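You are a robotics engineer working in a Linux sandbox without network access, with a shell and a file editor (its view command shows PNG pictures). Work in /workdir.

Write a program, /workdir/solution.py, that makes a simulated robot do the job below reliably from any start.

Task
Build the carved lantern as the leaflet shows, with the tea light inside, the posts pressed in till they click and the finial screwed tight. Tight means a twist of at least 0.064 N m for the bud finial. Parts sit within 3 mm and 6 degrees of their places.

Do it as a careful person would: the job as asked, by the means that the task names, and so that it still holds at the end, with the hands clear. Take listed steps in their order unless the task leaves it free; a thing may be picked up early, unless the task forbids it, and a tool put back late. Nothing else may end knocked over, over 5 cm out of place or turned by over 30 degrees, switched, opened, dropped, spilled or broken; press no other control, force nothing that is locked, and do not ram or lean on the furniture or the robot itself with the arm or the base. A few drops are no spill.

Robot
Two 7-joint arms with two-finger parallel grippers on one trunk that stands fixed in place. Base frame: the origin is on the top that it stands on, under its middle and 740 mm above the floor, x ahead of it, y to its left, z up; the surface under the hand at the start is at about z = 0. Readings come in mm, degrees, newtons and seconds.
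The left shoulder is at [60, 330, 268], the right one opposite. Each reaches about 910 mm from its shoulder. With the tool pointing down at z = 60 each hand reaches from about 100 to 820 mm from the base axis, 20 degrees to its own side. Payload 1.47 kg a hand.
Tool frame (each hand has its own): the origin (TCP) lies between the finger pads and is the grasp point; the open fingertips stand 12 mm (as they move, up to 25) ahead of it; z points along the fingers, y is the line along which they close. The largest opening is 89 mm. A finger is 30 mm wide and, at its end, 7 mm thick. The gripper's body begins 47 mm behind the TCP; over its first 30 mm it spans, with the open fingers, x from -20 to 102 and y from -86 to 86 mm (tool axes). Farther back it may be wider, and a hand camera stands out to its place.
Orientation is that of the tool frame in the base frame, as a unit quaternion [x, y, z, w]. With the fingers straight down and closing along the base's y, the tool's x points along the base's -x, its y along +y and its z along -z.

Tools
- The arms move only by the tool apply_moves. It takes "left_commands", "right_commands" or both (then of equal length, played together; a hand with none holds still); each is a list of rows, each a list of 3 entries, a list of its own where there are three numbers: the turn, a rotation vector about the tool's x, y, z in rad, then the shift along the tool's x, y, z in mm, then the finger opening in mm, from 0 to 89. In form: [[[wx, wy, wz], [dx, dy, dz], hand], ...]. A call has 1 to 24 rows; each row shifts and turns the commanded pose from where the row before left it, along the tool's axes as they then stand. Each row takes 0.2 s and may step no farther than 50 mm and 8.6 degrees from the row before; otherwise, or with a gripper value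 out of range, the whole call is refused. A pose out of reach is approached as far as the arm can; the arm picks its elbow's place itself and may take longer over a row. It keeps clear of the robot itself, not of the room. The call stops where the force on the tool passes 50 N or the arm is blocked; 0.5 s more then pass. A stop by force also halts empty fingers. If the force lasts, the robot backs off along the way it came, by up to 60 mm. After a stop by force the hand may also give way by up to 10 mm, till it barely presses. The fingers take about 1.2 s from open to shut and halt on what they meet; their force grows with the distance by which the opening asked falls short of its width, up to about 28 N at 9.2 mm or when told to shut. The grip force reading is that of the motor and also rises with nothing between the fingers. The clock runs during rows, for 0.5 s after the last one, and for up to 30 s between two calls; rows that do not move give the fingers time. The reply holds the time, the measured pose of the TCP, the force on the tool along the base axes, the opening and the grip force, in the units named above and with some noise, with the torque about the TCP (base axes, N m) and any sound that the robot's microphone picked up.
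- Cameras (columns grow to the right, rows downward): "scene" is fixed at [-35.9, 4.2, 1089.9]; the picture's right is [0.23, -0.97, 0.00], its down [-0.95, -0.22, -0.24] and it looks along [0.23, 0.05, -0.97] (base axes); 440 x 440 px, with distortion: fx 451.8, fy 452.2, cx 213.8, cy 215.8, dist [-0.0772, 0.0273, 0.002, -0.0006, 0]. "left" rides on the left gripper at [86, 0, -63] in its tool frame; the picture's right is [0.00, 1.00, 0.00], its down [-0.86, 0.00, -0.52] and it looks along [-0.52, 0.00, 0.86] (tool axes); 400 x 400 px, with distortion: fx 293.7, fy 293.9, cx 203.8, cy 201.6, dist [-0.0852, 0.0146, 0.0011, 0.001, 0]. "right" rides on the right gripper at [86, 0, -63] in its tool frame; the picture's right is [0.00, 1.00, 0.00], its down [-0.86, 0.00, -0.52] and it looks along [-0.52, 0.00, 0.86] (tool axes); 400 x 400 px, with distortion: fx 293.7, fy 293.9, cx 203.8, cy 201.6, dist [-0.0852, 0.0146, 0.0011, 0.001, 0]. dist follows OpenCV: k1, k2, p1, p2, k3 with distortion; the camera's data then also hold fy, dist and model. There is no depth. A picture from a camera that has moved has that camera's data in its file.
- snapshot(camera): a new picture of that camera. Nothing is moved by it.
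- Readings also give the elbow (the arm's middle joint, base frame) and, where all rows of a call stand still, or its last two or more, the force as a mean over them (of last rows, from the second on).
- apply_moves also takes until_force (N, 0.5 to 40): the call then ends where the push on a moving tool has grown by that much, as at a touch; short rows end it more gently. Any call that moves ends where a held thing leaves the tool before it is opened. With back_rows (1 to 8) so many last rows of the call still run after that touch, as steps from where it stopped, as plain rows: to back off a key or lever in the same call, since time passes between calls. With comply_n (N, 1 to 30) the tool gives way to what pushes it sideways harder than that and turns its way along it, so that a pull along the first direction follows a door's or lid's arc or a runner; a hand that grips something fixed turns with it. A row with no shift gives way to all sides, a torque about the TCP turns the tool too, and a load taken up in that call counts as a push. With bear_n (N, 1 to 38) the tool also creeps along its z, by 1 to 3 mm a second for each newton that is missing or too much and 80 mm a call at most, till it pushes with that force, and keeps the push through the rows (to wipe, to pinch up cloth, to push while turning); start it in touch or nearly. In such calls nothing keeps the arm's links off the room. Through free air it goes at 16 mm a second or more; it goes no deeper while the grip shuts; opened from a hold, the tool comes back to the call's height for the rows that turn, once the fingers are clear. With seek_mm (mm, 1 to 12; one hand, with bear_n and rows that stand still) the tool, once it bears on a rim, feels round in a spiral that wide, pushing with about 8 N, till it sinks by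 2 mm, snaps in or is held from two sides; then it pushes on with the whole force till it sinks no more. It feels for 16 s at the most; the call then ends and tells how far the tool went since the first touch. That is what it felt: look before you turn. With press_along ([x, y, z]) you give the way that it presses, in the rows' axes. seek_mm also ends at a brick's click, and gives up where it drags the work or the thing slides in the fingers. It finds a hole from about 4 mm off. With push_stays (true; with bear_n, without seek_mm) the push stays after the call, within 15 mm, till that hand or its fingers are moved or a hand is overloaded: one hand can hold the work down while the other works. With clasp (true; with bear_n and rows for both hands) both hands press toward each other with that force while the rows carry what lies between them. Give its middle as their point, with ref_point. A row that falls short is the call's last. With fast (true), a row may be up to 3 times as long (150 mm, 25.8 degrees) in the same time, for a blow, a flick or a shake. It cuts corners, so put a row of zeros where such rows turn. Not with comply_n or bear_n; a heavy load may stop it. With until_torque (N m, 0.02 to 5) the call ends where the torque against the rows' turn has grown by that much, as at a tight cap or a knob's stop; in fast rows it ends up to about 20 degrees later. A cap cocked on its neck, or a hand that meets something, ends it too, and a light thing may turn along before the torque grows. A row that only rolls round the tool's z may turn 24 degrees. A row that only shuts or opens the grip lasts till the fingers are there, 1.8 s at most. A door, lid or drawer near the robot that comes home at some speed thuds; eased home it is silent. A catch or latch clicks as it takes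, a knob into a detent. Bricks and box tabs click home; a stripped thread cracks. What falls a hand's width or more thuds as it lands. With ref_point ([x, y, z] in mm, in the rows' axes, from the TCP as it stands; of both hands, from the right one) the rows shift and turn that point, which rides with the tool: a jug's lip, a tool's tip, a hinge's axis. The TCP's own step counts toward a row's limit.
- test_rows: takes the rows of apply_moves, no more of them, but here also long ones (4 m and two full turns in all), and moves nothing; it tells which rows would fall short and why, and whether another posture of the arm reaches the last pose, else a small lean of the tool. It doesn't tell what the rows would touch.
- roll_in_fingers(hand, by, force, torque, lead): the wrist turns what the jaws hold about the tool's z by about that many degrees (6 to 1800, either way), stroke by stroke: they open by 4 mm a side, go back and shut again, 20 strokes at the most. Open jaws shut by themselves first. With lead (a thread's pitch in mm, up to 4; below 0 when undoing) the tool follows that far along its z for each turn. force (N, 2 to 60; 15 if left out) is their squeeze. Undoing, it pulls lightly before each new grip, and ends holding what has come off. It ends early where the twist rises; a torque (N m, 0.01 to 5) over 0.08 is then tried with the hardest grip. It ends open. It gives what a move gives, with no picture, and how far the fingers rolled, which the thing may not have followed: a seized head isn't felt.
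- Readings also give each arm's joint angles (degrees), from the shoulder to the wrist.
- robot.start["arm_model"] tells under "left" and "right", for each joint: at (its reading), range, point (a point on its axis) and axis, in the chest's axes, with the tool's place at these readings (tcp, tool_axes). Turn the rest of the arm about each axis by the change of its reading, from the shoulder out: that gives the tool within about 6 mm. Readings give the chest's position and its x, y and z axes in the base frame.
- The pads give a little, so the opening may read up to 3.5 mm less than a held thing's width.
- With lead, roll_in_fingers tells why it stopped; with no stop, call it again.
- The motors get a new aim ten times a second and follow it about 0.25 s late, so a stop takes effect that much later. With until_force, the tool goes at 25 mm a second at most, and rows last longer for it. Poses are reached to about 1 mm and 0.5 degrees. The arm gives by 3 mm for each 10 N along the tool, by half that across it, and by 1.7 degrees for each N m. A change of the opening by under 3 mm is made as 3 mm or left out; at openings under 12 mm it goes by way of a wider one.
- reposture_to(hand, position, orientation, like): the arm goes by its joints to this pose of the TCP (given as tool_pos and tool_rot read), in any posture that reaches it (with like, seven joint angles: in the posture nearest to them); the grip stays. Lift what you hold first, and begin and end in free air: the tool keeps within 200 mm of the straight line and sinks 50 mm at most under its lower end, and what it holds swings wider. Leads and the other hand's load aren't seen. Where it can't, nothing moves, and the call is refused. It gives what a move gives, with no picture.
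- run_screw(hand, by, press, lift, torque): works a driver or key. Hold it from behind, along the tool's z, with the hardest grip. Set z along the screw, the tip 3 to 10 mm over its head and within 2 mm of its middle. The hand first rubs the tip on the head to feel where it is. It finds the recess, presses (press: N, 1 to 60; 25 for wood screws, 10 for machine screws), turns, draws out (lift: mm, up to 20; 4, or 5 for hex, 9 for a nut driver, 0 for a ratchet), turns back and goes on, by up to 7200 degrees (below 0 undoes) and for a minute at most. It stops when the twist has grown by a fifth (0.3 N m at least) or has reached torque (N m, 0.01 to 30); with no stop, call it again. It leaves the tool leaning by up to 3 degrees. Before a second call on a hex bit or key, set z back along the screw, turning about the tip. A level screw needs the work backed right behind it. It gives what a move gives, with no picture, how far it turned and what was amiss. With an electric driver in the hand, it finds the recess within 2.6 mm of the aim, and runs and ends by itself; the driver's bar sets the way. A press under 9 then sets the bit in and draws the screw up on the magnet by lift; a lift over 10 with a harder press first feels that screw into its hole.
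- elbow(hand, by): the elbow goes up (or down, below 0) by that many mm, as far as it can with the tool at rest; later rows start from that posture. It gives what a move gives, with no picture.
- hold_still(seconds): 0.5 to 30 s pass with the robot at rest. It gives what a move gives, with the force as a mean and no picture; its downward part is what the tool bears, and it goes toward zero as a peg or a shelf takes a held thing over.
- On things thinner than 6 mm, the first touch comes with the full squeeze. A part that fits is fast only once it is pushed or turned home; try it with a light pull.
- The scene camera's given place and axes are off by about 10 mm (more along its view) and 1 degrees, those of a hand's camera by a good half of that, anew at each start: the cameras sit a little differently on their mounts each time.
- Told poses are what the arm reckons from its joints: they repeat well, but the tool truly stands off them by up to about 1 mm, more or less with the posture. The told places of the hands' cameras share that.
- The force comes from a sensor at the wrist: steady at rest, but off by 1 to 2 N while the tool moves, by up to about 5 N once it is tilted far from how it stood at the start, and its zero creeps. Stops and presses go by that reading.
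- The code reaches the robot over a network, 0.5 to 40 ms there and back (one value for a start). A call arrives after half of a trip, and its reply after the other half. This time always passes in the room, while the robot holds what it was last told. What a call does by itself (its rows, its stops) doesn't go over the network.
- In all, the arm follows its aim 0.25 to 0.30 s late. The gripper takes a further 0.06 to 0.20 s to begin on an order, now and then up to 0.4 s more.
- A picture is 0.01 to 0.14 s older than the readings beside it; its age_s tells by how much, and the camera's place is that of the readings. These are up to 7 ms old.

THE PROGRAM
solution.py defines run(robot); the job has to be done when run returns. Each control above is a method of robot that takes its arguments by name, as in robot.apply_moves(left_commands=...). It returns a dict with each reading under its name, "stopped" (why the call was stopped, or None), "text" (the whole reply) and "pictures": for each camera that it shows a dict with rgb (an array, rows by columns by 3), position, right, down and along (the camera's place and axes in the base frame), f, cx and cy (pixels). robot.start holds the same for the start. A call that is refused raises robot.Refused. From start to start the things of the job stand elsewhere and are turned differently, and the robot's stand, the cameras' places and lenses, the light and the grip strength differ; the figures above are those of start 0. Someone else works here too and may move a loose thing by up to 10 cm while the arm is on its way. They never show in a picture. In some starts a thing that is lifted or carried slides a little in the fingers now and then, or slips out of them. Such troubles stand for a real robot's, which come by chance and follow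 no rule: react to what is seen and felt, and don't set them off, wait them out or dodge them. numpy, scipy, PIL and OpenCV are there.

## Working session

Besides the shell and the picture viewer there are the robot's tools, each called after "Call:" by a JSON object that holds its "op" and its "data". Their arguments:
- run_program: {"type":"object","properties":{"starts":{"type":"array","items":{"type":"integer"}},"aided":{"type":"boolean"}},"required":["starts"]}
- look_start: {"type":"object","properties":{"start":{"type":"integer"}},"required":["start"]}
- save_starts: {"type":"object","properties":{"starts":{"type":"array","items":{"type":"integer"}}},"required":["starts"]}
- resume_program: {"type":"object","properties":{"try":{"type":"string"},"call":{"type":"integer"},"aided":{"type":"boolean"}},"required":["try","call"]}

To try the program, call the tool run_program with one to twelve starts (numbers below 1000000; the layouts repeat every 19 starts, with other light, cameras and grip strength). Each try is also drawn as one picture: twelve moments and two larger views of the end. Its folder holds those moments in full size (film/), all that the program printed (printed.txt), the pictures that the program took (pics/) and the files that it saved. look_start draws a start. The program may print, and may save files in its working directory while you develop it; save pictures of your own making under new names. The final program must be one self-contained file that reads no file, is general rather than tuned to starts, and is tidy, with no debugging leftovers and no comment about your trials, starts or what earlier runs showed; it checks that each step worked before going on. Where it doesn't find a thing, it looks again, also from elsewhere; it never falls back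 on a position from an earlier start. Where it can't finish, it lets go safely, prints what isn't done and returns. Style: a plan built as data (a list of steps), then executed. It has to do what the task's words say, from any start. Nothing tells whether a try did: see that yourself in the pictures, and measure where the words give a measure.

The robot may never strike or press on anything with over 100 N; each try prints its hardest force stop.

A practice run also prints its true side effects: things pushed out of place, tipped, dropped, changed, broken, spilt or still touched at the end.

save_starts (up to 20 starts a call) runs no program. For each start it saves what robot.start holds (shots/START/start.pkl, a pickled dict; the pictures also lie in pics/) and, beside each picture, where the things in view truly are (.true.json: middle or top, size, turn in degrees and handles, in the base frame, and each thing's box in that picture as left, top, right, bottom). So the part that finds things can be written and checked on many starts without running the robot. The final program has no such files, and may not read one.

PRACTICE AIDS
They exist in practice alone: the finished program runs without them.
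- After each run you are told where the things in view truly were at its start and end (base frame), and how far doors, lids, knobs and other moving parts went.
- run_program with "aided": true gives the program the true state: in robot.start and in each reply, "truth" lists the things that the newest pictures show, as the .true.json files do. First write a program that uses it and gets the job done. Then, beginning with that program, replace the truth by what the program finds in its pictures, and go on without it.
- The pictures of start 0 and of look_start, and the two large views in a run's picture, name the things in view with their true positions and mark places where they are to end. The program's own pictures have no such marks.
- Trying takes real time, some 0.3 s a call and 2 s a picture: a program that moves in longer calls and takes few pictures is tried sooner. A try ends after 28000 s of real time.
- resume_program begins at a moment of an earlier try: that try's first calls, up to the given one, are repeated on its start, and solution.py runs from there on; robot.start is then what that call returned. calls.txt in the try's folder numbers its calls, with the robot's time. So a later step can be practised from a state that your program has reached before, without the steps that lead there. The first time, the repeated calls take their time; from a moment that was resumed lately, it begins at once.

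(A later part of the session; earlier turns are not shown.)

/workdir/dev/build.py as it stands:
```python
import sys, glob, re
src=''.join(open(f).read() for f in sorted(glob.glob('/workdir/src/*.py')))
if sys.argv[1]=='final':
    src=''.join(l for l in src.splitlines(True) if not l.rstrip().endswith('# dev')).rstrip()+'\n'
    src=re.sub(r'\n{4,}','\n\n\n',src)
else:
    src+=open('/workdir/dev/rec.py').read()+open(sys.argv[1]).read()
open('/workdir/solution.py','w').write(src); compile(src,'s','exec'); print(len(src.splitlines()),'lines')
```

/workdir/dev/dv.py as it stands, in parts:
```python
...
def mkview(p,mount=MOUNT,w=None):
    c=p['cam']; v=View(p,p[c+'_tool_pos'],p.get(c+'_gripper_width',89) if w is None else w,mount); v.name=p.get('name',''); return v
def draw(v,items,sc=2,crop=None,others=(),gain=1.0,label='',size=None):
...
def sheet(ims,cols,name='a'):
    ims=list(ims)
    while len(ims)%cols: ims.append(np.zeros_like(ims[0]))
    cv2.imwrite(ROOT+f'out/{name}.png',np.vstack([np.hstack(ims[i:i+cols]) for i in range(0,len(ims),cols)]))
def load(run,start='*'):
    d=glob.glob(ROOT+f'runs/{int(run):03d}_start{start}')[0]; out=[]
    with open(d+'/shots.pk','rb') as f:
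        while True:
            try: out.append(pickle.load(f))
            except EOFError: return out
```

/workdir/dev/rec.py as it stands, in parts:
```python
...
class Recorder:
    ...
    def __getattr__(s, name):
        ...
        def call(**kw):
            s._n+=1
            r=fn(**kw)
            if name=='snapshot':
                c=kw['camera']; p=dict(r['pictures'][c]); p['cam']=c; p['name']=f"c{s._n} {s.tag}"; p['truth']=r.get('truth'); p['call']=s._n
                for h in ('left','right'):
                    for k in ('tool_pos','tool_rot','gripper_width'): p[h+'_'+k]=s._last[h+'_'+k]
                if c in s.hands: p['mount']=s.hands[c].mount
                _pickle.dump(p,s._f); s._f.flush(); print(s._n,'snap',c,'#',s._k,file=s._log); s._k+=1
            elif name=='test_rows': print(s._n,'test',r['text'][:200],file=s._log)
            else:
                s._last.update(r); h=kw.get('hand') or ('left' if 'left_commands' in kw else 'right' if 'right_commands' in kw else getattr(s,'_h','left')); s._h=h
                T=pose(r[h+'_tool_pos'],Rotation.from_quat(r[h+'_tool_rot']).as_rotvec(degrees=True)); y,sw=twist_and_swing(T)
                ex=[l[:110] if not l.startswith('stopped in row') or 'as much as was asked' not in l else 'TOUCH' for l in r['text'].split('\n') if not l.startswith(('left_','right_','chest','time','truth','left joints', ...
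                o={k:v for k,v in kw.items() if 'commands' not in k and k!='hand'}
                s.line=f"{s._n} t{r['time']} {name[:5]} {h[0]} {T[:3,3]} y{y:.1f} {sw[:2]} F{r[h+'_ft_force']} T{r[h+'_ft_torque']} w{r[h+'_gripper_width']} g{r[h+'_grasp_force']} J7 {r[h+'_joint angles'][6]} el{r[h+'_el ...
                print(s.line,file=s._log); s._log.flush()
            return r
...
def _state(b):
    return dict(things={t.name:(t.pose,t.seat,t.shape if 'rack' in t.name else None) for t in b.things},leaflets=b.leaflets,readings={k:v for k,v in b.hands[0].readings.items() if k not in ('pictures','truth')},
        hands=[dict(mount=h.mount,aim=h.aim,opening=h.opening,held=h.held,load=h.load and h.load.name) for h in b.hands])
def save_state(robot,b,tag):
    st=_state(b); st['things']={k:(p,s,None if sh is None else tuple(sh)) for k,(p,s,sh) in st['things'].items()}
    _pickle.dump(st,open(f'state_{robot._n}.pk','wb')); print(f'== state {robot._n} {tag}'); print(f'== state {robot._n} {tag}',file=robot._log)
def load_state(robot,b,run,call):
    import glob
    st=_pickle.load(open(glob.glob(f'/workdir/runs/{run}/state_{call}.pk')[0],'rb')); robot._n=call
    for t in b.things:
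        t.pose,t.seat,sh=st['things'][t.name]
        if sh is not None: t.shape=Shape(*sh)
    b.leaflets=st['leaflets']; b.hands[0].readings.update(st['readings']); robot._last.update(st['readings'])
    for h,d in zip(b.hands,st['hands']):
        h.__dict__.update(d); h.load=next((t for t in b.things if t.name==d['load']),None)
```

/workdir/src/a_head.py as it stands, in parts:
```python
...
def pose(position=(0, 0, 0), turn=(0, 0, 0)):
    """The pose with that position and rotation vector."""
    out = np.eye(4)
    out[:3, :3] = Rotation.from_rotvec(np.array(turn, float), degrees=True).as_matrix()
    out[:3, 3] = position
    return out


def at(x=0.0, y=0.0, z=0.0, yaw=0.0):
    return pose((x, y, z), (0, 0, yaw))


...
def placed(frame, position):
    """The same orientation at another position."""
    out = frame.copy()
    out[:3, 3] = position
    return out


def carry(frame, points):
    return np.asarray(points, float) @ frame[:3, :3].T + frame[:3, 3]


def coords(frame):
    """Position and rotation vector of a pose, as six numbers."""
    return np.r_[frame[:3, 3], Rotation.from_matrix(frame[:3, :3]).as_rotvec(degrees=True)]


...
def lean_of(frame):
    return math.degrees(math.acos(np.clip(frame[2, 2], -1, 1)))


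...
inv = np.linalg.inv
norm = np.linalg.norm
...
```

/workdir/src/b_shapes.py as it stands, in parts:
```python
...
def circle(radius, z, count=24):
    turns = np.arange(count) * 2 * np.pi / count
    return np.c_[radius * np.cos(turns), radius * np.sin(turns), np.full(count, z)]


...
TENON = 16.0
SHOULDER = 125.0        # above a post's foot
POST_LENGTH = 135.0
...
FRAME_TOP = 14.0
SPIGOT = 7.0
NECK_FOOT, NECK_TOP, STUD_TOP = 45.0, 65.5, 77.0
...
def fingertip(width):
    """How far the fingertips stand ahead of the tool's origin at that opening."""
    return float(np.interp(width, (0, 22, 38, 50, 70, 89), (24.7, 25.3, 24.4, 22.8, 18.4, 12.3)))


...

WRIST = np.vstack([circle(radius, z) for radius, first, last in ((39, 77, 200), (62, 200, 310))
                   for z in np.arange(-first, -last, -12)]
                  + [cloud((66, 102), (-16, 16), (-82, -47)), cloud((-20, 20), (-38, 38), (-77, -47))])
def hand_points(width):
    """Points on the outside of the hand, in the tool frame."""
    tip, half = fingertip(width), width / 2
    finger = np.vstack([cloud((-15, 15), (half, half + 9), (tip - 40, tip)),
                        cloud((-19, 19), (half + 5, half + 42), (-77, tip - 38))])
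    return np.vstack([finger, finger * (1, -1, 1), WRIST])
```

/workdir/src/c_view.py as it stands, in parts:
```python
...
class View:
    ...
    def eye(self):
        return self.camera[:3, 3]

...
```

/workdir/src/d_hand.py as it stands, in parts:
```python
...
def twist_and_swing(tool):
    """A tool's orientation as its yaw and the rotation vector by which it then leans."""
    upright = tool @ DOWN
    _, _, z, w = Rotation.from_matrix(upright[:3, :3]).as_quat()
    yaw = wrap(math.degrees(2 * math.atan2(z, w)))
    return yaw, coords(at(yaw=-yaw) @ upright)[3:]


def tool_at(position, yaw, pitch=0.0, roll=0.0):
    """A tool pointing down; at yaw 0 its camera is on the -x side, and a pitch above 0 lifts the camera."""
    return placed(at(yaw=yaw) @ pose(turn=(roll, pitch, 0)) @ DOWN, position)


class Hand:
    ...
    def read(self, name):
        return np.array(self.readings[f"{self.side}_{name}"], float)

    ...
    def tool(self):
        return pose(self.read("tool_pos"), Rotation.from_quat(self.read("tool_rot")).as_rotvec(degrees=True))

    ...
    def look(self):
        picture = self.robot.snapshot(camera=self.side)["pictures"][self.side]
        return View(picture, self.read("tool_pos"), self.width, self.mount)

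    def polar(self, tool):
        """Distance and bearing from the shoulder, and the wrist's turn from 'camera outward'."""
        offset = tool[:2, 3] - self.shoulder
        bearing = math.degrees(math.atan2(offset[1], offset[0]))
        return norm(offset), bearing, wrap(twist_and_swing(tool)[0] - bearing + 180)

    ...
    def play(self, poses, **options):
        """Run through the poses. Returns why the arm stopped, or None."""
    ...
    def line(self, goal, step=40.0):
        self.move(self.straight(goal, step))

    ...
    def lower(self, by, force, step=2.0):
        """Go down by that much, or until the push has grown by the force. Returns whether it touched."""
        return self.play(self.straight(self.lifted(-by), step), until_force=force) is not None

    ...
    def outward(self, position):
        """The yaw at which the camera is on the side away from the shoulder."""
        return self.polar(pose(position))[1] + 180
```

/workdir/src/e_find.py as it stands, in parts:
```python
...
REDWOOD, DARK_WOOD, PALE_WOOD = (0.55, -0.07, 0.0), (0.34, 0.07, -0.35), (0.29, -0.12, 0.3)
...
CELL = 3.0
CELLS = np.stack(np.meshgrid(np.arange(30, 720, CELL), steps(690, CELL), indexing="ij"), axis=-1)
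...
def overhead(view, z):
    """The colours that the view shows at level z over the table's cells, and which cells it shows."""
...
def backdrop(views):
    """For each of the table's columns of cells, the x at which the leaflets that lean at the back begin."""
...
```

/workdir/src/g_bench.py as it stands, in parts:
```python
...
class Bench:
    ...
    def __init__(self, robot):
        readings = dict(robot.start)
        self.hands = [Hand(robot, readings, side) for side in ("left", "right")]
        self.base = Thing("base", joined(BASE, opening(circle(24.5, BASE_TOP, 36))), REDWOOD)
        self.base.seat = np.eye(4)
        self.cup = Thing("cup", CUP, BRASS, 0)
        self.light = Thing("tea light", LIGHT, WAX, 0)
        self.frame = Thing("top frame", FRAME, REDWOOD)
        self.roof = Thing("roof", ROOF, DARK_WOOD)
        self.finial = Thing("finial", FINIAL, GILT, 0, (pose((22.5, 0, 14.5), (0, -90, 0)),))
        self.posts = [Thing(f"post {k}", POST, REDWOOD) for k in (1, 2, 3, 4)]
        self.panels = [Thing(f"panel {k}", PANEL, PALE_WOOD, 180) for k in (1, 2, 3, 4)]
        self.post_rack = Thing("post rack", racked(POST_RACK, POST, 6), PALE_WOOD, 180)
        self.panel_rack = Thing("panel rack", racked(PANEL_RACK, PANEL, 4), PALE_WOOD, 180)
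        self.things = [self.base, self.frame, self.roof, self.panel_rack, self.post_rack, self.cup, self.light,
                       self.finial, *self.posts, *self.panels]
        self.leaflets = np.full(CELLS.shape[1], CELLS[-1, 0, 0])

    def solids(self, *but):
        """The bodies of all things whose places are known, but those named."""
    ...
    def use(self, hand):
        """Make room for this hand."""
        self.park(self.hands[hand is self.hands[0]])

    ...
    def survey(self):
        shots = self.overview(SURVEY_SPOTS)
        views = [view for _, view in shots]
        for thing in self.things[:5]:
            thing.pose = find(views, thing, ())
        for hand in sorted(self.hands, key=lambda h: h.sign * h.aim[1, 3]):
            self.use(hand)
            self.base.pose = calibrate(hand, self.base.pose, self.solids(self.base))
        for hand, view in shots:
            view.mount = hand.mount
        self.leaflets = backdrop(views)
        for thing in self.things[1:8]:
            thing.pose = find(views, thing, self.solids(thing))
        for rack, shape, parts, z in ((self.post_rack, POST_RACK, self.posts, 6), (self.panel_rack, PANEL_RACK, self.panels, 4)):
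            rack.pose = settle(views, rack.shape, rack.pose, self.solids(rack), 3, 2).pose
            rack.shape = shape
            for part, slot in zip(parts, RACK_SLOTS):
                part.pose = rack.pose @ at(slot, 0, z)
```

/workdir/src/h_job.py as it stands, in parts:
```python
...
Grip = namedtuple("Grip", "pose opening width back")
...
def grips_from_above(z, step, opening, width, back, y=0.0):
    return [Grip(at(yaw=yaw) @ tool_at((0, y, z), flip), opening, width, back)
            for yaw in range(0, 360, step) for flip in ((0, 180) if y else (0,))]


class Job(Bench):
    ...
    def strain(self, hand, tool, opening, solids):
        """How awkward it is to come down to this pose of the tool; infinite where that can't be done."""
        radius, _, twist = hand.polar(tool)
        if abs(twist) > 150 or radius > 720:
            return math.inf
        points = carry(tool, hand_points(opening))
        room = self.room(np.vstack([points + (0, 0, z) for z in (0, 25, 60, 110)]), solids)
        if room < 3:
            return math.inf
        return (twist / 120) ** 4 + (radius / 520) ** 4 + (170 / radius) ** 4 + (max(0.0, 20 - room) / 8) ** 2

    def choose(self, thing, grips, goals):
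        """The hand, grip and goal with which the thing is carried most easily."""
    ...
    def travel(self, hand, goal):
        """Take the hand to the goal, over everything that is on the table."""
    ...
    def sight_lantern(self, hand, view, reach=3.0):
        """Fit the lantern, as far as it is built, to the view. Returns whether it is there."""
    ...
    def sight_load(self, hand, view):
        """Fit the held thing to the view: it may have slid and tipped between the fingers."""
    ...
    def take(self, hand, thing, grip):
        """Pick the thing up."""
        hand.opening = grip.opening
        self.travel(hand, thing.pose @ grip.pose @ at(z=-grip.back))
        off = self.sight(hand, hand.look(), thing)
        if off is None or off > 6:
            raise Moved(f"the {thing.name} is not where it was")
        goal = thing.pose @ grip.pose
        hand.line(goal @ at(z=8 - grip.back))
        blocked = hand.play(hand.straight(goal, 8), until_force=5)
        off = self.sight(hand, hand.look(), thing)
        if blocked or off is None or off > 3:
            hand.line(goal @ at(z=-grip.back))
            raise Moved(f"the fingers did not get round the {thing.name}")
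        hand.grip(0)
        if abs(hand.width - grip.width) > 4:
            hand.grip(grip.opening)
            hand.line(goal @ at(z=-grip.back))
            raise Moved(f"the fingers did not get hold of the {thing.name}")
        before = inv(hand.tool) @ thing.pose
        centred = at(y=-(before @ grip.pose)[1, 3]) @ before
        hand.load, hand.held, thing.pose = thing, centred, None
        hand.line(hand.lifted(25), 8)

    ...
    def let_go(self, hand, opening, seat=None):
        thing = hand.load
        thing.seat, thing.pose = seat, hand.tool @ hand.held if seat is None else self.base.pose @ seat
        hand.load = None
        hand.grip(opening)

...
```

Call:
{"op": "resume_program", "data": {"try": "012_start26", "call": 132}}

```text
start 26: the program ran to its end; ended at 500 s after 204 calls; force stops 0; side effects: none; picture: runs/013_start26/film.png
truly, at the start (base frame, mm): lantern base middle [244.0, 18.0, 13.0], turned -91.0 degrees; brass candle cup middle [411.0, 61.0, 9.0], turned 94.0 degrees; battery tea light middle [433.0, -9.0, 19.0], turned 100.0 degrees; pierced panel middle [231.0, -140.0, 57.0], turned -90.0 degrees; pierced panel middle [283.0, -140.0, 57.0], turned -90.0 degrees; pierced panel middle [335.0, -140.0, 57.0], turned -90.0 degrees; pierced panel middle [387.0, -140.0, 57.0], turned -90.0 degrees; top frame middle [272.0, -317.0, 7.0], turned 17.0 degrees; lantern roof middle [277.0, 316.0, 39.0], turned 139.0 degrees; grooved post middle [231.0, 160.0, 74.0], turned -90.0 degrees; grooved post middle [283.0, 160.0, 74.0], turned -90.0 degrees; grooved post middle [335.0, 160.0, 74.0], turned -90.0 degrees; grooved post middle [387.0, 160.0, 74.0], turned -90.0 degrees; bud finial middle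 [433.0, 254.0, 15.0], turned -38.0 degrees; carved lantern leaflet middle [583.0, 20.0, 133.0], turned -90.0 degrees; round petal middle [419.0, 488.0, 10.0], turned 89.0 degrees
truly, at the end (base frame, mm): lantern base middle [243.0, 18.0, 13.0], turned -91.0 degrees; brass candle cup middle [243.0, 18.0, 29.0], turned 90.0 degrees; battery tea light middle [243.0, 17.0, 49.0], turned -171.0 degrees; pierced panel middle [243.0, 65.0, 79.0], turned -1.0 degrees; pierced panel middle [196.0, 20.0, 79.0], turned -91.0 degrees; pierced panel middle [242.0, -28.0, 79.0], turned 179.0 degrees; pierced panel middle [288.0, 17.0, 79.0], turned -91.0 degrees; top frame middle [243.0, 19.0, 141.0], turned -1.0 degrees; lantern roof middle [242.0, 19.0, 179.0], turned 90.0 degrees; grooved post middle [198.0, 65.0, 78.0], turned 178.0 degrees; grooved post middle [196.0, -27.0, 78.0], turned 179.0 degrees; grooved post middle [288.0, -29.0, 78.0], turned 178.0 degrees; grooved post middle [290.0, 63.0, 78.0], turned -91.0 degrees; right leg middle [265.0, -688.0, 10.0], turned -90.0 degrees; crocodile head middle [134.0, -717.0, 12.0], turned -90.0 degrees; carved lantern leaflet middle [583.0, 20.0, 133.0], turned -90.0 degrees
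17 0.05 0.07] 0.69 59 | [ 2.1   0.08  4.58  0.22  0.42 -0.2 ] 0.94 82
lantern [243.34  18.46   0.03  -0.01   0.01  88.56] 0.76 795
load [-0.25  0.08 -0.04  0.04 -0.23  0.02] 0.92 80 | [ 2.05  0.04  0.39  0.02 -2.71 -0.01] 0.94 81
lantern [243.43  18.68   0.13  -0.    -0.01  88.6 ] 0.72 761
offer (1.4, 0) [  0.86   0.38 111.94  -0.03   0.09   0.05] -> [ 0.84  0.28 99.64 -0.03  0.2  -0.07] False
down [ 1.08  0.16  1.24 -0.03  0.09  0.05] 
== state 278 panel
choose panel 4 right 1.08 [378.  30.  60.] [416.  57.  32.]
sight panel 4 [ 0.1  -1.63  0.    0.    0.   -0.12] 0.89 93
sight panel 4 [ 0.3  -0.42  0.    0.    0.   -0.3 ] 0.95 79
load [ 0.24  0.23 -0.15  0.01  0.03  0.33] 0.73 63 | [ 3.55  0.11 -1.6   0.07 -0.22 -0.01] 0.91 79
lantern [242.7   18.65  -0.31   0.     0.02  88.87] 0.72 767
load [-0.28  0.03  0.2   0.03 -0.13  0.06] 0.94 81 | [-0.57  0.04  0.25  0.04  0.04  0.07] 0.93 80
lantern [243.07  18.3   -0.32  -0.01   0.04  88.89] 0.69 703
offer (-1.4, 0) [ -1.82   0.52 112.14   0.18   0.09   0.18] -> [-1.11  0.44 99.24  0.18 -0.07  0.02] False
down [-1.18  0.19  1.93  0.01  0.09  0.1 ] 
== state 296 panel
choose top frame right 0.69 [227.  -8.  25.] [353.  59. -60.]
sight top frame [ 1.04 -0.22  0.    0.    0.   -0.24] 0.67 187
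sight top frame [ 0.   -0.15  0.    0.    0.   -0.03] 0.77 130
load [ 0.21  0.18 -0.19 -0.01 -0.3   0.12] 0.75 103 | [ 0.19  0.21 -0.09  0.01 -0.4   0.13] 0.75 103
lantern [242.76  18.08   0.18   0.01  -0.    88.84] 0.66 168
load [-0.02  0.05  0.08  0.02 -0.1   0.02] 0.77 106 | [-0.04  0.06  0.08  0.05 -0.09  0.01] 0.8 109
lantern [242.81  18.06   0.26  -0.01   0.01  88.94] 0.66 163
offer (0, 0) [-0.23 -0.33 12.06 -0.11  0.03  0.25] -> [ 0.05 -0.09  1.56 -0.23  0.03  0.02] False
down [ 0.03 -0.03 -1.15 -0.11  0.26  0.02] 
== state 315 frame
choose roof left 0.99 [217.  -4.  -7.] [362. -60.  -1.]
sight roof [0.48 0.52 0.   0.   0.   0.11] 0.83 192
sight roof [ 0.6  -0.07  0.    0.    0.    0.01] 0.82 172
load [ 0.27  0.01 -0.1  -0.08 -0.03 -0.09] 0.73 136 | [ 0.5   0.04 -0.09 -0.06 -0.22 -0.12] 0.74 139
lantern [242.85  18.46   0.2   -0.02  -0.01  89.68] 0.86 106
load [ 0.08 -0.04  0.   -0.03 -0.05 -0.04] 0.74 138 | [ 0.18 -0.02 -0.01 -0.02 -0.14 -0.05] 0.75 140
lantern [242.94  18.5    0.08  -0.01  -0.    89.64] 0.94 101
offer (0, 0) [0.35 0.12 8.92 0.06 0.02 0.03] -> [ 0.35 -0.08  5.02  0.06  0.02  0.03] True
seek [-0.61  1.01 -0.98  0.22  0.06  0.03] time: 496.6
down [-0.58  0.69 -1.08  0.12  0.12  0.19] 
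== state 336 roof
```

```bash
cd /workdir; grep -E "^(offer|seek|down|load|pressed|==)" runs/013_start26/printed.txt | head -56 | cut -c1-150; grep seek_mm runs/013_start26/log.txt | cut -c1-330
```

```text
load [-0.37 -0.12  0.15 -0.18 -0.29  0.07] 0.76 93 | [-1.59 -0.09  1.11 -0.12  0.08  0.1 ] 0.81 95
load [-0.16 -0.    0.11 -0.05 -0.05  0.08] 0.78 96 | [-0.98  0.05  0.79 -0.    0.32  0.1 ] 0.8 98
offer (1.3, 0) [ 0.7   0.41 18.15  0.06  0.   -0.13] -> [ 0.91  0.31 14.65  0.06  0.   -0.13] True
seek [ 0.42 -0.79  0.75 -0.27  0.16 -0.13] time: 197.7
down [ 0.62 -0.69  0.75 -0.27  0.16  0.03] 
pressed 146.20000000000002 [-0.3  0.5  0.9] heard: snap
== state 155 post
load [-0.23 -0.21  0.11 -0.06  0.15 -0.  ] 0.68 84 | [-0.68 -0.21  0.49 -0.06  0.44 -0.04] 0.67 83
load [-0.43 -0.03  0.15 -0.04 -0.33 -0.02] 0.8 98 | [-0.54 -0.04  0.19 -0.02 -0.44 -0.03] 0.8 98
offer (0, 1.3) [ 0.29  1.82 18.29  0.1  -0.08  0.22] -> [ 0.4   1.02 15.29 -0.06 -0.09  0.22] True
seek [-0.19  1.01  1.09 -0.06  0.08 -0.43] time: 231.8
down [ 0.36  1.17  0.99  0.02 -0.   -0.43] 
pressed 146.5 [-0.9  1.4  2.1] heard: snap
== state 178 post
load [-0.12  0.03  0.02  0.17  0.14 -0.03] 0.67 79 | [-1.92 -0.04  1.17  0.08  0.13  0.  ] 0.68 80
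load [-0.18  0.01  0.14  0.1   0.04 -0.  ] 0.71 84 | [-1.47  0.01  0.89  0.05 -0.12  0.01] 0.75 89
offer (-1, -1) [-0.45 -0.63 17.82  0.05 -0.13 -0.05] -> [ 0.09 -0.18 13.92  0.13 -0.21 -0.05] True
seek [-0.62 -0.62  1.02  0.37  0.52 -1.18] time: 281.2
down [ 0.22 -0.97  1.02  0.12  0.27 -0.21] 
pressed 146.60000000000002 [-1.   1.4  1.5] heard: snap
== state 201 post
load [-0.27  0.06  0.03  0.36 -0.08 -0.11] 0.75 89 | [ 0.49  0.15 -0.16  0.24  0.78 -0.09] 0.63 75
load [-0.05  0.01  0.02  0.08 -0.01 -0.06] 0.75 91 | [-0.48 -0.03  0.36  0.08  0.15 -0.04] 0.72 86
offer (-1.5, 0.7) [-1.63  0.46 18.39 -0.11 -0.02  0.29] -> [-1.13  0.38  5.89 -0.11 -0.02 -0.16] False
down [-0.83  0.38  0.99 -0.11 -0.02 -0.16] 
pressed 146.4 [0.2 0.5 0.8] heard: snap
== state 223 post
load [ 0.46 -0.12 -0.02  0.09  0.15 -0.01] 0.82 81 | [ 1.5  -0.05 -1.7   0.09  0.94 -0.04] 0.95 92
load [-0.25 -0.08  0.01  0.01 -0.23  0.12] 0.96 94 | [ 0.63 -0.12 -2.45 -0.   -0.42  0.18] 0.93 91
offer (1.4, 0) [  0.85   0.1  112.13   0.1    0.09  -0.25] -> [ 0.45 -0.3  99.63  0.1   0.21 -0.25] False
down [ 0.52  0.29  2.14 -0.24  0.09 -0.14] 
== state 241 panel
load [ 0.99  0.27  0.02  0.06  0.52 -0.08] 0.8 75 | [ 4.21  0.24 -1.63  0.07 -1.04 -0.15] 0.81 83
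load [ 0.1   0.07 -0.79  0.03  0.05 -0.14] 0.72 77 | [ 2.41  0.07 -1.26  0.01 -1.24 -0.18] 0.82 89
offer (-1.4, 0) [ -0.59   0.14 111.07  -0.02  -0.11   0.  ] -> [ -0.38  -0.05 100.97  -0.02  -0.27   0.  ] False
down [-0.47  1.82  1.86 -0.18 -0.27  0.  ] 
== state 260 panel
load [0.15 0.18 0.14 0.17 0.05 0.07] 0.69 59 | [ 2.1   0.08  4.58  0.22  0.42 -0.2 ] 0.94 82
load [-0.25  0.08 -0.04  0.04 -0.23  0.02] 0.92 80 | [ 2.05  0.04  0.39  0.02 -2.71 -0.01] 0.94 81
offer (1.4, 0) [  0.86   0.38 111.94  -0.03   0.09   0.05] -> [ 0.84  0.28 99.64 -0.03  0.2  -0.07] False
down [ 1.08  0.16  1.24 -0.03  0.09  0.05] 
== state 278 panel
load [ 0.24  0.23 -0.15  0.01  0.03  0.33] 0.73 63 | [ 3.55  0.11 -1.6   0.07 -0.22 -0.01] 0.91 79
load [-0.28  0.03  0.2   0.03 -0.13  0.06] 0.94 81 | [-0.57  0.04  0.25  0.04  0.04  0.07] 0.93 80
offer (-1.4, 0) [ -1.82   0.52 112.14   0.18   0.09   0.18] -> [-1.11  0.44 99.24  0.18 -0.07  0.02] False
down [-1.18  0.19  1.93  0.01  0.09  0.1 ] 
== state 296 panel
load [ 0.21  0.18 -0.19 -0.01 -0.3   0.12] 0.75 103 | [ 0.19  0.21 -0.09  0.01 -0.4   0.13] 0.75 103
load [-0.02  0.05  0.08  0.02 -0.1   0.02] 0.77 106 | [-0.04  0.06  0.08  0.05 -0.09  0.01] 0.8 109
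offer (0, 0) [-0.23 -0.33 12.06 -0.11  0.03  0.25] -> [ 0.05 -0.09  1.56 -0.23  0.03  0.02] False
down [ 0.03 -0.03 -1.15 -0.11  0.26  0.02] 
== state 315 frame
load [ 0.27  0.01 -0.1  -0.08 -0.03 -0.09] 0.73 136 | [ 0.5   0.04 -0.09 -0.06 -0.22 -0.12] 0.74 139
load [ 0.08 -0.04  0.   -0.03 -0.05 -0.04] 0.74 138 | [ 0.18 -0.02 -0.01 -0.02 -0.14 -0.05] 0.75 140
offer (0, 0) [0.35 0.12 8.92 0.06 0.02 0.03] -> [ 0.35 -0.08  5.02  0.06  0.02  0.03] True
seek [-0.61  1.01 -0.98  0.22  0.06  0.03] time: 496.6
147 t197.7 apply l [199.1  64.2 117.4] y88.1 [-0.09  0.4 ] F[-0.4, 0.2, 0.5] T[-0.07, -0.09, -0.01] w22.0 g28.6 J7 -34.6 el556 {'bear_n': 5, 'seek_mm': 2} ['the left tool went since the first touch: [-0.6, 0.4, -13.6]', 'stopped in row 2 (left hand): it sank and bears again, or is held from two sides; the commanded pose is now t
170 t231.8 apply l [198.7 -26.3 117.3] y89.2 [-0.16  0.32] F[-0.1, 0.0, 0.6] T[0.04, 0.02, -0.01] w22.0 g27.7 J7 -25.2 el565 {'bear_n': 5, 'seek_mm': 2} ['the left tool went since the first touch: [0.3, 0.6, -13.3]', 'stopped in row 2 (left hand): it sank and bears again, or is held from two sides; the commanded pose is now th']
193 t281.2 apply l [289.7 -29.3 116.9] y87.2 [-0.23 -0.73] F[1.7, 1.3, 2.7] T[0.07, -0.18, 0.02] w22.0 g27.9 J7 -34.0 el559 {'bear_n': 5, 'seek_mm': 2} ['the left tool went since the first touch: [-1.1, -0.9, -0.2]']
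333 t496.6 apply l [242.2  19.5 212.9] y119.6 [ 0.06 -0.1 ] F[-0.2, -0.7, -1.7] T[-0.03, -0.04, -0.04] w23.6 g27.5 J7 -6.6 el560 {'bear_n': 5, 'seek_mm': 2} ['the left tool went since the first touch: [-1.0, 1.1, -6.0]', 'stopped in row 2 (left hand): it sank and bears again, or is held from two sides; the commanded pose is now 
```

```bash
cd /workdir/dev; python3 -c "
from dv import *
P=load(13,26); print(len(P))
sheet([draw(mkview(P[i]),[],1,label=f'#{i} '+P[i]['name']) for i in (-10,-8,-7,-6,-4,-3,-2,-1)],4)"
```

```text
40
```

View /workdir/out/a.png

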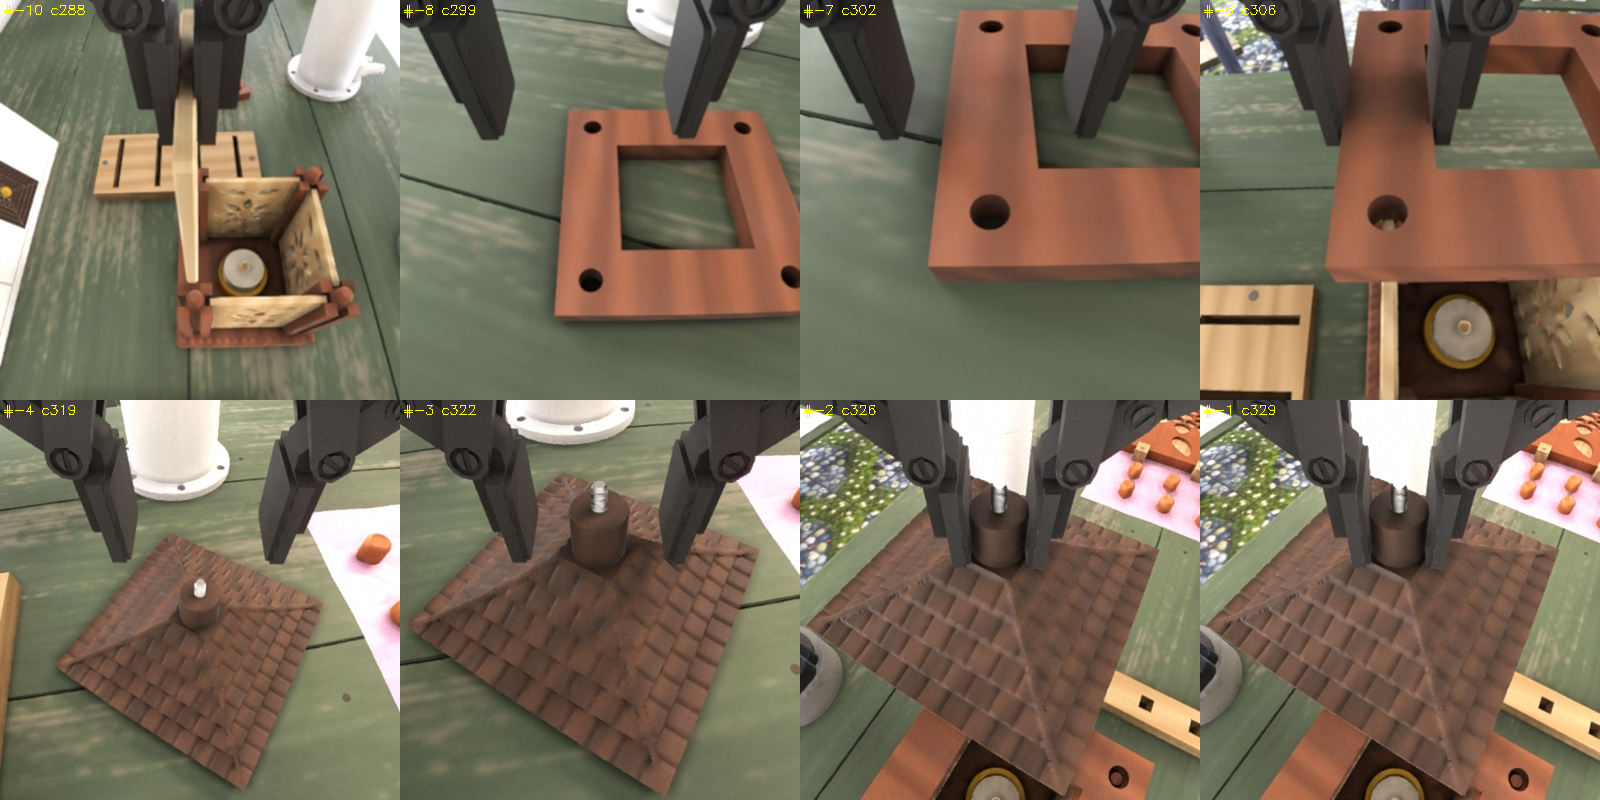

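```bash
cd /workdir
sed -i 's/^SHOULDER = 125.0 /SHOULDER = 124.0 /; s/^SPIGOT = 7.0/SPIGOT = 7.5/' src/b_shapes.py
cat > dev/x5.py <<'E'
def run(robot):
    robot=Recorder(robot); b=Job(robot); L,R=b.hands; robot.hands={'left':L,'right':R}
    load_state(robot,b,'013_start26',336); b.base.seat=np.eye(4)
    b.frame.seat=placed(b.frame.seat,(0,0,134)); b.roof.seat=placed(b.roof.seat,(0,0,140.5))
    def mark(h,tag): h.heard=''; save_state(robot,b,tag)
    f=b.finial; ax=f.pose[:3,2]; psi=math.degrees(math.atan2(ax[1],ax[0]))
    T=tool_at(carry(f.pose,(0,0,22)),psi+180,-25)@at(z=-18)
    g=Grip(inv(f.pose)@T,55,29,55)
    print([ (h.side,np.round(h.polar(T))) for h in b.hands])
    h=min(b.hands,key=lambda h:abs(h.polar(T)[2])); b.use(h)
    b.take(h,f,g)
    spot=T[:2,3]
    up=inv(h.held); y,sw=twist_and_swing(up); print('upright',y,sw)
    goal=at(*spot,0,h.outward((*spot,0))-y)
    b.travel(h,goal@at(z=20)@inv(h.held)); b.sight_load(h,h.look())
    h.line(goal@at(z=5)@inv(h.held)); print(h.lower(10,2,1.0),coords(h.tool@h.held))
    b.let_go(h,55); f.pose=at(*f.pose[:2,3]); h.line(h.aim@at(z=-50),10); mark(h,'stood')
    top=140.5+65.5
    h,g,goal=b.choose(f,grips_from_above(34,15,55,29,60),[b.base.pose@at(0,0,top,a) for a in range(0,360,30)]); seat=inv(b.base.pose)@goal
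    b.take(h,f,g)
    b.travel(h,goal@at(z=30)@inv(h.held)); v=h.look(); b.sight_load(h,v); b.sight_lantern(h,v)
    h.line(b.base.pose@seat@at(z=14)@inv(h.held)); v=h.look(); b.sight_load(h,v); b.sight_lantern(h,v)
    err=lambda: coords(inv(b.base.pose@seat)@h.tool@h.held)
    h.line(b.base.pose@seat@at(z=13.5)@inv(h.held))
    print(h.lower(12,3,1.0),err()); h.look(); h.play([h.aim]); mark(h,'on stud')
    h.play([h.aim]*5,bear_n=4); h.aim=h.tool; print(err())
    for k in range(3):
        h.play([h.aim@at(yaw=15*i) for i in range(1,4)],bear_n=3); h.aim=h.tool; print(err(),h.read('ft_torque'))
    h.look(); h.play([h.aim]); mark(h,'turned')
E
python3 dev/build.py dev/x5.py
```

```text
1134 lines
```

Call:
{"op": "resume_program", "data": {"try": "013_start26", "call": 336}}

```text
start 26: the program crashed; ended at 527 s after 3 calls; force stops 0; side effects: none; picture: runs/014_start26/film.png
truly, at the start (base frame, mm): lantern base middle [244.0, 18.0, 13.0], turned -91.0 degrees; brass candle cup middle [411.0, 61.0, 9.0], turned 94.0 degrees; battery tea light middle [433.0, -9.0, 19.0], turned 100.0 degrees; pierced panel middle [231.0, -140.0, 57.0], turned -90.0 degrees; pierced panel middle [283.0, -140.0, 57.0], turned -90.0 degrees; pierced panel middle [335.0, -140.0, 57.0], turned -90.0 degrees; pierced panel middle [387.0, -140.0, 57.0], turned -90.0 degrees; top frame middle [272.0, -317.0, 7.0], turned 17.0 degrees; lantern roof middle [277.0, 316.0, 39.0], turned 139.0 degrees; grooved post middle [231.0, 160.0, 74.0], turned -90.0 degrees; grooved post middle [283.0, 160.0, 74.0], turned -90.0 degrees; grooved post middle [335.0, 160.0, 74.0], turned -90.0 degrees; grooved post middle [387.0, 160.0, 74.0], turned -90.0 degrees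; bud finial middle [433.0, 254.0, 15.0], turned -38.0 degrees; carved lantern leaflet middle [583.0, 20.0, 133.0], turned -90.0 degrees; round petal middle [419.0, 488.0, 10.0], turned 89.0 degrees
truly, at the end (base frame, mm): lantern base middle [242.0, 18.0, 13.0], turned -90.0 degrees; brass candle cup middle [242.0, 18.0, 29.0], turned 92.0 degrees; battery tea light middle [243.0, 18.0, 49.0], turned -169.0 degrees; pierced panel middle [241.0, 65.0, 79.0], turned 0.0 degrees; pierced panel middle [196.0, 19.0, 79.0], turned -90.0 degrees; lantern roof middle [241.0, 18.0, 179.0], turned 91.0 degrees; grooved post middle [196.0, 64.0, 78.0], turned -180.0 degrees; grooved post middle [197.0, -28.0, 78.0], turned -179.0 degrees; grooved post middle [289.0, -27.0, 78.0], turned 179.0 degrees; bud finial middle [433.0, 254.0, 15.0], turned -38.0 degrees; carved lantern leaflet middle [583.0, 20.0, 133.0], turned -90.0 degrees; round petal middle [224.0, 548.0, 10.0], turned 101.0 degrees; round petal middle [289.0, 548.0, 10.0], turned 101.0 degrees; round petal middle [224.0, 488.0, 10.0], turned 97.0 degrees; round petal middle [289.0, 488.0, 10.0], turned -81.0 degrees; round petal middle [354.0, 548.0, 10.0], turned -100.0 degrees
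[('left', array([375., -11., 152.])), ('right', array([693.,  58.,  83.]))]
Traceback (most recent call last):
  File "solution.py", line 1116, in run
    b.take(h,f,g)
    ~~~~~~^^^^^^^
  File "solution.py", line 975, in take
    self.travel(hand, thing.pose @ grip.pose @ at(z=-grip.back))
    ~~~~~~~~~~~^^^^^^^^^^^^^^^^^^^^^^^^^^^^^^^^^^^^^^^^^^^^^^^^^
  File "solution.py", line 923, in travel
    hand.move(poses)
    ~~~~~~~~~^^^^^^^
  File "solution.py", line 511, in move
    raise Failed(f"the {self.side} hand did not get to where it was sent ({stopped or 'out of reach'})")
<run_path>.Failed: the right hand did not get to where it was sent (out of reach)
```

```bash
cd /workdir; python3 - <<'E'
s=open('src/b_shapes.py').read()
s=s.replace('''WRIST = np.vstack([circle(radius, z) for radius, first, last in ((39, 77, 200), (62, 200, 310))
                   for z in np.arange(-first, -last, -12)]''','''WRIST = np.vstack([circle(radius, -z, count) for radius, first, last, count in
                   ((39, 77, 200, 24), (80, 200, 300, 36), (120, 212, 300, 48)) for z in range(first, last, 13)]''')
open('src/b_shapes.py','w').write(s)

s=open('src/e_find.py').read()
s+='''

def bare_spots(views):
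    """Places on the table with nothing on or near them."""
    bare = np.zeros(CELLS.shape[:2], bool)
    for view in views:
        colours, seen = overhead(view, 0)
        bare |= seen & (norm(colours[..., :2], axis=2) < 0.2) & (colours[..., 2] < 0.6)
    bare = cv2.morphologyEx(bare.astype(np.uint8), cv2.MORPH_CLOSE, np.ones((3, 3)))
    clear = CELL * cv2.distanceTransform(bare, cv2.DIST_L2, 3) > 50
    clear &= (np.abs(CELLS[..., 0] - 340) < 190) & (np.abs(CELLS[..., 1]) < 560)
    return list(CELLS[::10, ::10][clear[::10, ::10]])
'''
open('src/e_find.py','w').write(s)

s=open('src/g_bench.py').read()
s=s.replace("(pose((22.5, 0, 14.5), (0, -90, 0)),))","(pose((22.5, 0, 14.5), (0, -90, 0)), np.eye(4)))")
s=s.replace("        self.leaflets = backdrop(views)\n","        self.leaflets, self.spots = backdrop(views), bare_spots(views)\n")
s=s.replace("        self.leaflets = np.full(CELLS.shape[1], CELLS[-1, 0, 0])\n","        self.leaflets = np.full(CELLS.shape[1], CELLS[-1, 0, 0])\n        self.spots = []\n")
open('src/g_bench.py','w').write(s)

s=open('src/h_job.py').read()
s=s.replace('''        radius, _, twist = hand.polar(tool)
        if abs(twist) > 150 or radius > 720:
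            return math.inf
        points = carry(tool, hand_points(opening))
        room = self.room(np.vstack([points + (0, 0, z) for z in (0, 25, 60, 110)]), solids)
''','''        radius, _, twist = hand.polar(tool @ at(z=-247))
        if abs(twist) > 150 or radius > 720:
            return math.inf
        points = carry(tool, hand_points(opening))
        shifts = (0, 0, 0), (0, 0, 30), (0, 0, 90), -55 * tool[:3, 2]
        room = self.room(np.vstack([points + shift for shift in shifts]), solids)
''')
s+='''
    # ------------------------------------------------------------ the finial

    def set_down(self, hand, goal, opening):
        """Set the held thing down on the table."""
        self.travel(hand, at(z=20) @ goal @ inv(hand.held))
        self.sight_load(hand, hand.look())
        hand.line(at(z=5) @ goal @ inv(hand.held))
        hand.lower(10, 2, 1.0)
        thing = hand.load
        print("set down", coords(inv(goal) @ hand.tool @ hand.held))  # dev
        self.let_go(hand, opening)
        thing.pose = placed(goal, (*thing.pose[:2, 3], goal[2, 3]))
        hand.line(hand.aim @ at(z=-50), 10)

    def free_spots(self, thing, count):
        """The best places to set a small thing down: in the open, away from the lantern and near where it lies."""
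        solids = self.solids(thing)

        def merit(spot):
            room = min(self.room(np.array([(*spot, z)]), solids) for z in (5.0, 60.0, 120.0))
            lantern = norm(spot - self.base.pose[:2, 3])
            return min(room, 110) + min(lantern - 240, 0) - 0.1 * norm(spot - thing.pose[:2, 3]) - 1000 * (room < 45)

        chosen = []
        for spot in sorted(self.spots, key=merit, reverse=True):
            if len(chosen) < count and merit(spot) > -500 and all(norm(spot - other) > 70 for other in chosen):
                chosen.append(spot)
        return chosen

    def shift_finial(self):
        """Stand the lying finial up on a free spot; or, where it lies badly for that, lay it down better."""
        finial = self.finial
        bulb = carry(finial.pose, (0, 0, 22))
        tip = math.degrees(math.atan2(finial.pose[1, 2], finial.pose[0, 2]))

        def across(yaw, pitch):
            overlap = min(11.0, (13 - 15 * abs(math.sin(math.radians(pitch)))) / math.cos(math.radians(pitch)))
            return Grip(inv(finial.pose) @ tool_at(bulb, yaw, pitch) @ at(z=overlap - fingertip(29)), 52, 29, 55)

        slanted = across(tip + 180, -30)
        places = [at(*spot, 0, yaw) for spot in self.free_spots(finial, 6) for yaw in range(0, 360, 30)]
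        try:
            hand, grip, goal = self.choose(finial, [slanted], places)
        except Failed:
            solids = self.solids(finial)
            goals = sorted((place @ inv(at(*bulb[:2], 0, tip)) @ finial.pose for place in places), key=lambda goal: min(
                self.strain(hand, goal @ slanted.pose, slanted.opening, solids) for hand in self.hands))
            grips = [across(tip + flip, pitch) for flip in (0, 180) for pitch in (0, -15, 15, 30)]
            hand, grip, goal = self.choose(finial, grips, goals[:12])
        self.take(hand, finial, grip)
        self.set_down(hand, goal, grip.opening)
'''
s=s.replace('''        hand.load, hand.held, thing.pose = thing, centred, None
''','''        if thing.colour != PALE_WOOD and thing not in self.posts:
            self.spots.append(thing.pose[:2, 3])
        hand.load, hand.held, thing.pose = thing, centred, None
''')
open('src/h_job.py','w').write(s)
s=open('dev/rec.py').read()
s=s.replace("leaflets=b.leaflets,","leaflets=b.leaflets,spots=b.spots,").replace("b.leaflets=st['leaflets'];","b.leaflets=st['leaflets']; b.spots=st.get('spots',[]);")
s=s.replace("l[:110] if","l[:160] if")
open('dev/rec.py','w').write(s)
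s=open('dev/x5.py').read()
i=s.index("    f=b.finial;"); j=s.index("    top=140.5")
s=s[:i]+'''    f=b.finial; b.spots=[np.array(p) for p in ((277.,316),(272,-317),(433,254),(411,61),(433,-9))]
    while lean_of(f.pose)>30:
        b.shift_finial(); print(L.read('joint angles'),R.read('joint angles')); mark(L,'shifted')
'''+s[j:]
open('dev/x5.py','w').write(s)
E
python3 dev/build.py dev/x5.py
```

```text
1193 lines
```

Call:
{"op": "resume_program", "data": {"try": "013_start26", "call": 336}}

```text
start 26: the program ran to its end; ended at 575 s after 38 calls; force stops 0; side effects: ln bud is still touched; picture: runs/015_start26/film.png
truly, at the start (base frame, mm): lantern base middle [244.0, 18.0, 13.0], turned -91.0 degrees; brass candle cup middle [411.0, 61.0, 9.0], turned 94.0 degrees; battery tea light middle [433.0, -9.0, 19.0], turned 100.0 degrees; pierced panel middle [231.0, -140.0, 57.0], turned -90.0 degrees; pierced panel middle [283.0, -140.0, 57.0], turned -90.0 degrees; pierced panel middle [335.0, -140.0, 57.0], turned -90.0 degrees; pierced panel middle [387.0, -140.0, 57.0], turned -90.0 degrees; top frame middle [272.0, -317.0, 7.0], turned 17.0 degrees; lantern roof middle [277.0, 316.0, 39.0], turned 139.0 degrees; grooved post middle [231.0, 160.0, 74.0], turned -90.0 degrees; grooved post middle [283.0, 160.0, 74.0], turned -90.0 degrees; grooved post middle [335.0, 160.0, 74.0], turned -90.0 degrees; grooved post middle [387.0, 160.0, 74.0], turned -90.0 degrees; bud finial middle [433.0, 254.0, 15.0], turned -38.0 degrees; carved lantern leaflet middle [583.0, 20.0, 133.0], turned -90.0 degrees; round petal middle [419.0, 488.0, 10.0], turned 89.0 degrees
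truly, at the end (base frame, mm): lantern base middle [242.0, 18.0, 13.0], turned -90.0 degrees; brass candle cup middle [243.0, 18.0, 29.0], turned 92.0 degrees; battery tea light middle [243.0, 17.0, 49.0], turned -169.0 degrees; pierced panel middle [241.0, 65.0, 79.0], turned 0.0 degrees; pierced panel middle [196.0, 19.0, 79.0], turned -90.0 degrees; pierced panel middle [243.0, -28.0, 79.0], turned -179.0 degrees; top frame middle [242.0, 18.0, 141.0], turned 1.0 degrees; lantern roof middle [241.0, 18.0, 179.0], turned 90.0 degrees; grooved post middle [196.0, 64.0, 78.0], turned 180.0 degrees; grooved post middle [197.0, -28.0, 78.0], turned -179.0 degrees; grooved post middle [289.0, -27.0, 78.0], turned 179.0 degrees; bud finial middle [241.0, 18.0, 235.0], turned -76.0 degrees; right leg middle [265.0, -688.0, 10.0], turned -90.0 degrees; carved lantern leaflet middle [583.0, 20.0, 133.0], turned -90.0 degrees; crocodile head middle [134.0, -717.0, 12.0], turned -90.0 degrees; upper tail piece middle [-13.0, -660.0, 12.0], turned -85.0 degrees
choose finial left 2.55 [373. -11. 152.] [370. -10. -50.]
sight finial [ 3.32 -2.44  0.    0.    0.    0.27] 0.73 47
sight finial [ 0.72  0.12  0.    0.    0.   -3.92] 0.67 37
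load [ 0.15  0.17  0.14 -0.03  0.01 -0.02] 0.47 22 | [ 1.56  0.49 -2.11 -0.07  1.73  0.01] 0.66 29
set down [ 0.11  0.11 -0.11 -0.11  0.12 -0.26]
[  62.4  -68.  -113.2  160.4  -30.5   18.2  -79.7] [-15.3 -40.6 -24.2 131.6 -15.6  86.3  17.6]
== state 352 shifted
choose finial left 1.99 [381. -12.  27.] [361. -60.  14.]
sight finial [-1.71  2.37  0.    0.    0.    0.  ] 0.78 53
sight finial [ 0.14 -0.21  0.    0.    0.    0.  ] 0.79 61
load [ 0.29 -0.09 -0.31  0.02  0.17 -0.  ] 0.75 53 | [-1.41 -0.1   0.8  -0.    2.67 -0.  ] 0.85 61
lantern [240.72  19.07   0.14  -0.     0.    90.95] 0.89 154
load [ 0.05  0.01  0.   -0.02 -0.   -0.  ] 0.82 59 | [ 0.05  0.    0.   -0.02  0.05 -0.  ] 0.82 59
lantern [240.64  19.01   0.08  -0.    -0.    90.94] 0.88 131
True [-0.09 -0.26  5.87 -0.26 -0.06 -0.05]
== state 368 on stud
[-0.17 -0.3   5.77 -0.26 -0.06 -0.05]
[  0.53  -0.61   5.77   0.33   1.64 -44.99] [ 0.11 -0.31 -0.02]
[  0.22  -0.55   5.27   0.79   3.55 -90.13] [-0.12 -0.29 -0.01]
[   0.09   -0.16    4.78    1.93    5.42 -134.95] [ 0.04 -0.1  -0.01]
== state 374 turned
```

```bash
cd /workdir; tail -18 runs/015_start26/log.txt | cut -c1-260; cd dev; python3 -c "
from dv import *
P=load(15,26); print(len(P))
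sheet([draw(mkview(P[i]),[],1,label=f'#{i} '+P[i]['name']) for i in (0,1,2,3,4,5,7,8)],4)"
```

```text
359 t558.4 apply l [431.3 256.2  33.3] y-164.9 [-0.08  0.24] F[-0.5, 0.0, -0.4] T[-0.01, -0.06, -0.01] w28.9 g27.9 J7 24.6 el554  
360 t559.9 apply l [431.2 256.3  58.8] y-164.9 [-0.08  0.24] F[-0.3, -0.3, -0.6] T[0.01, -0.05, -0.01] w28.9 g27.7 J7 26.3 el560  
361 t563.5 apply l [242.3  18.5 268.7] y134.7 [-0.04  0.11] F[0.1, -0.3, -0.4] T[0.02, 0.01, -0.02] w28.9 g28.1 J7 11.8 el558  
362 snap left # 5
363 t564.5 apply l [241.7  17.9 253.3] y136.0 [-0.08 -2.26] F[-0.3, -0.2, -0.4] T[0.01, -0.05, -0.01] w28.9 g27.6 J7 12.8 el561  
364 snap left # 6
365 t565.5 apply l [241.7  17.9 253.5] y136.0 [-0.03 -2.36] F[-0.3, 0.0, -0.2] T[-0.02, -0.06, -0.01] w28.9 g27.8 J7 12.7 el561  
366 t568.3 apply l [241.6  17.8 246. ] y136.0 [-0.23 -2.19] F[-0.7, 0.1, 0.5] T[0.0, -0.14, -0.01] w28.9 g27.7 J7 12.9 el561 {'until_force': 3} ['TOUCH']
367 snap left # 7
368 t569.0 apply l [241.6  17.8 246. ] y136.0 [-0.23 -2.19] F[-0.6, 0.2, 0.2] T[0.01, -0.13, -0.01] w28.9 g27.6 J7 12.9 el561  
== state 368 on stud
369 t570.6 apply l [241.6  17.7 245.9] y136.0 [-0.23 -2.19] F[-1.9, 1.8, 6.1] T[0.12, -0.09, -0.01] w28.9 g27.6 J7 12.9 el561 {'bear_n': 4} 
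370 t571.7 apply l [242.2  18.2 245.9] y91.0 [ 1.36 -1.71] F[-0.7, 0.3, 2.8] T[0.11, -0.31, -0.02] w28.9 g27.8 J7 -30.5 el561 {'bear_n': 3} 
371 t572.9 apply l [242.1  18.1 245.4] y45.8 [ 2.11 -0.02] F[-0.6, -0.1, 2.5] T[-0.12, -0.29, -0.01] w28.9 g27.7 J7 -74.1 el561 {'bear_n': 3} 
372 t574.0 apply l [241.8  17.9 244.9] y0.9 [1.96 1.59] F[-0.2, -0.6, 2.9] T[0.04, -0.1, -0.01] w28.9 g28.1 J7 -117.4 el561 {'bear_n': 3} 
373 snap left # 8
374 t574.8 apply l [241.8  17.9 244.9] y0.9 [1.96 1.59] F[-0.2, -0.6, 3.1] T[0.04, -0.09, 0.0] w28.9 g27.6 J7 -117.4 el561  
== state 374 turned
9
```

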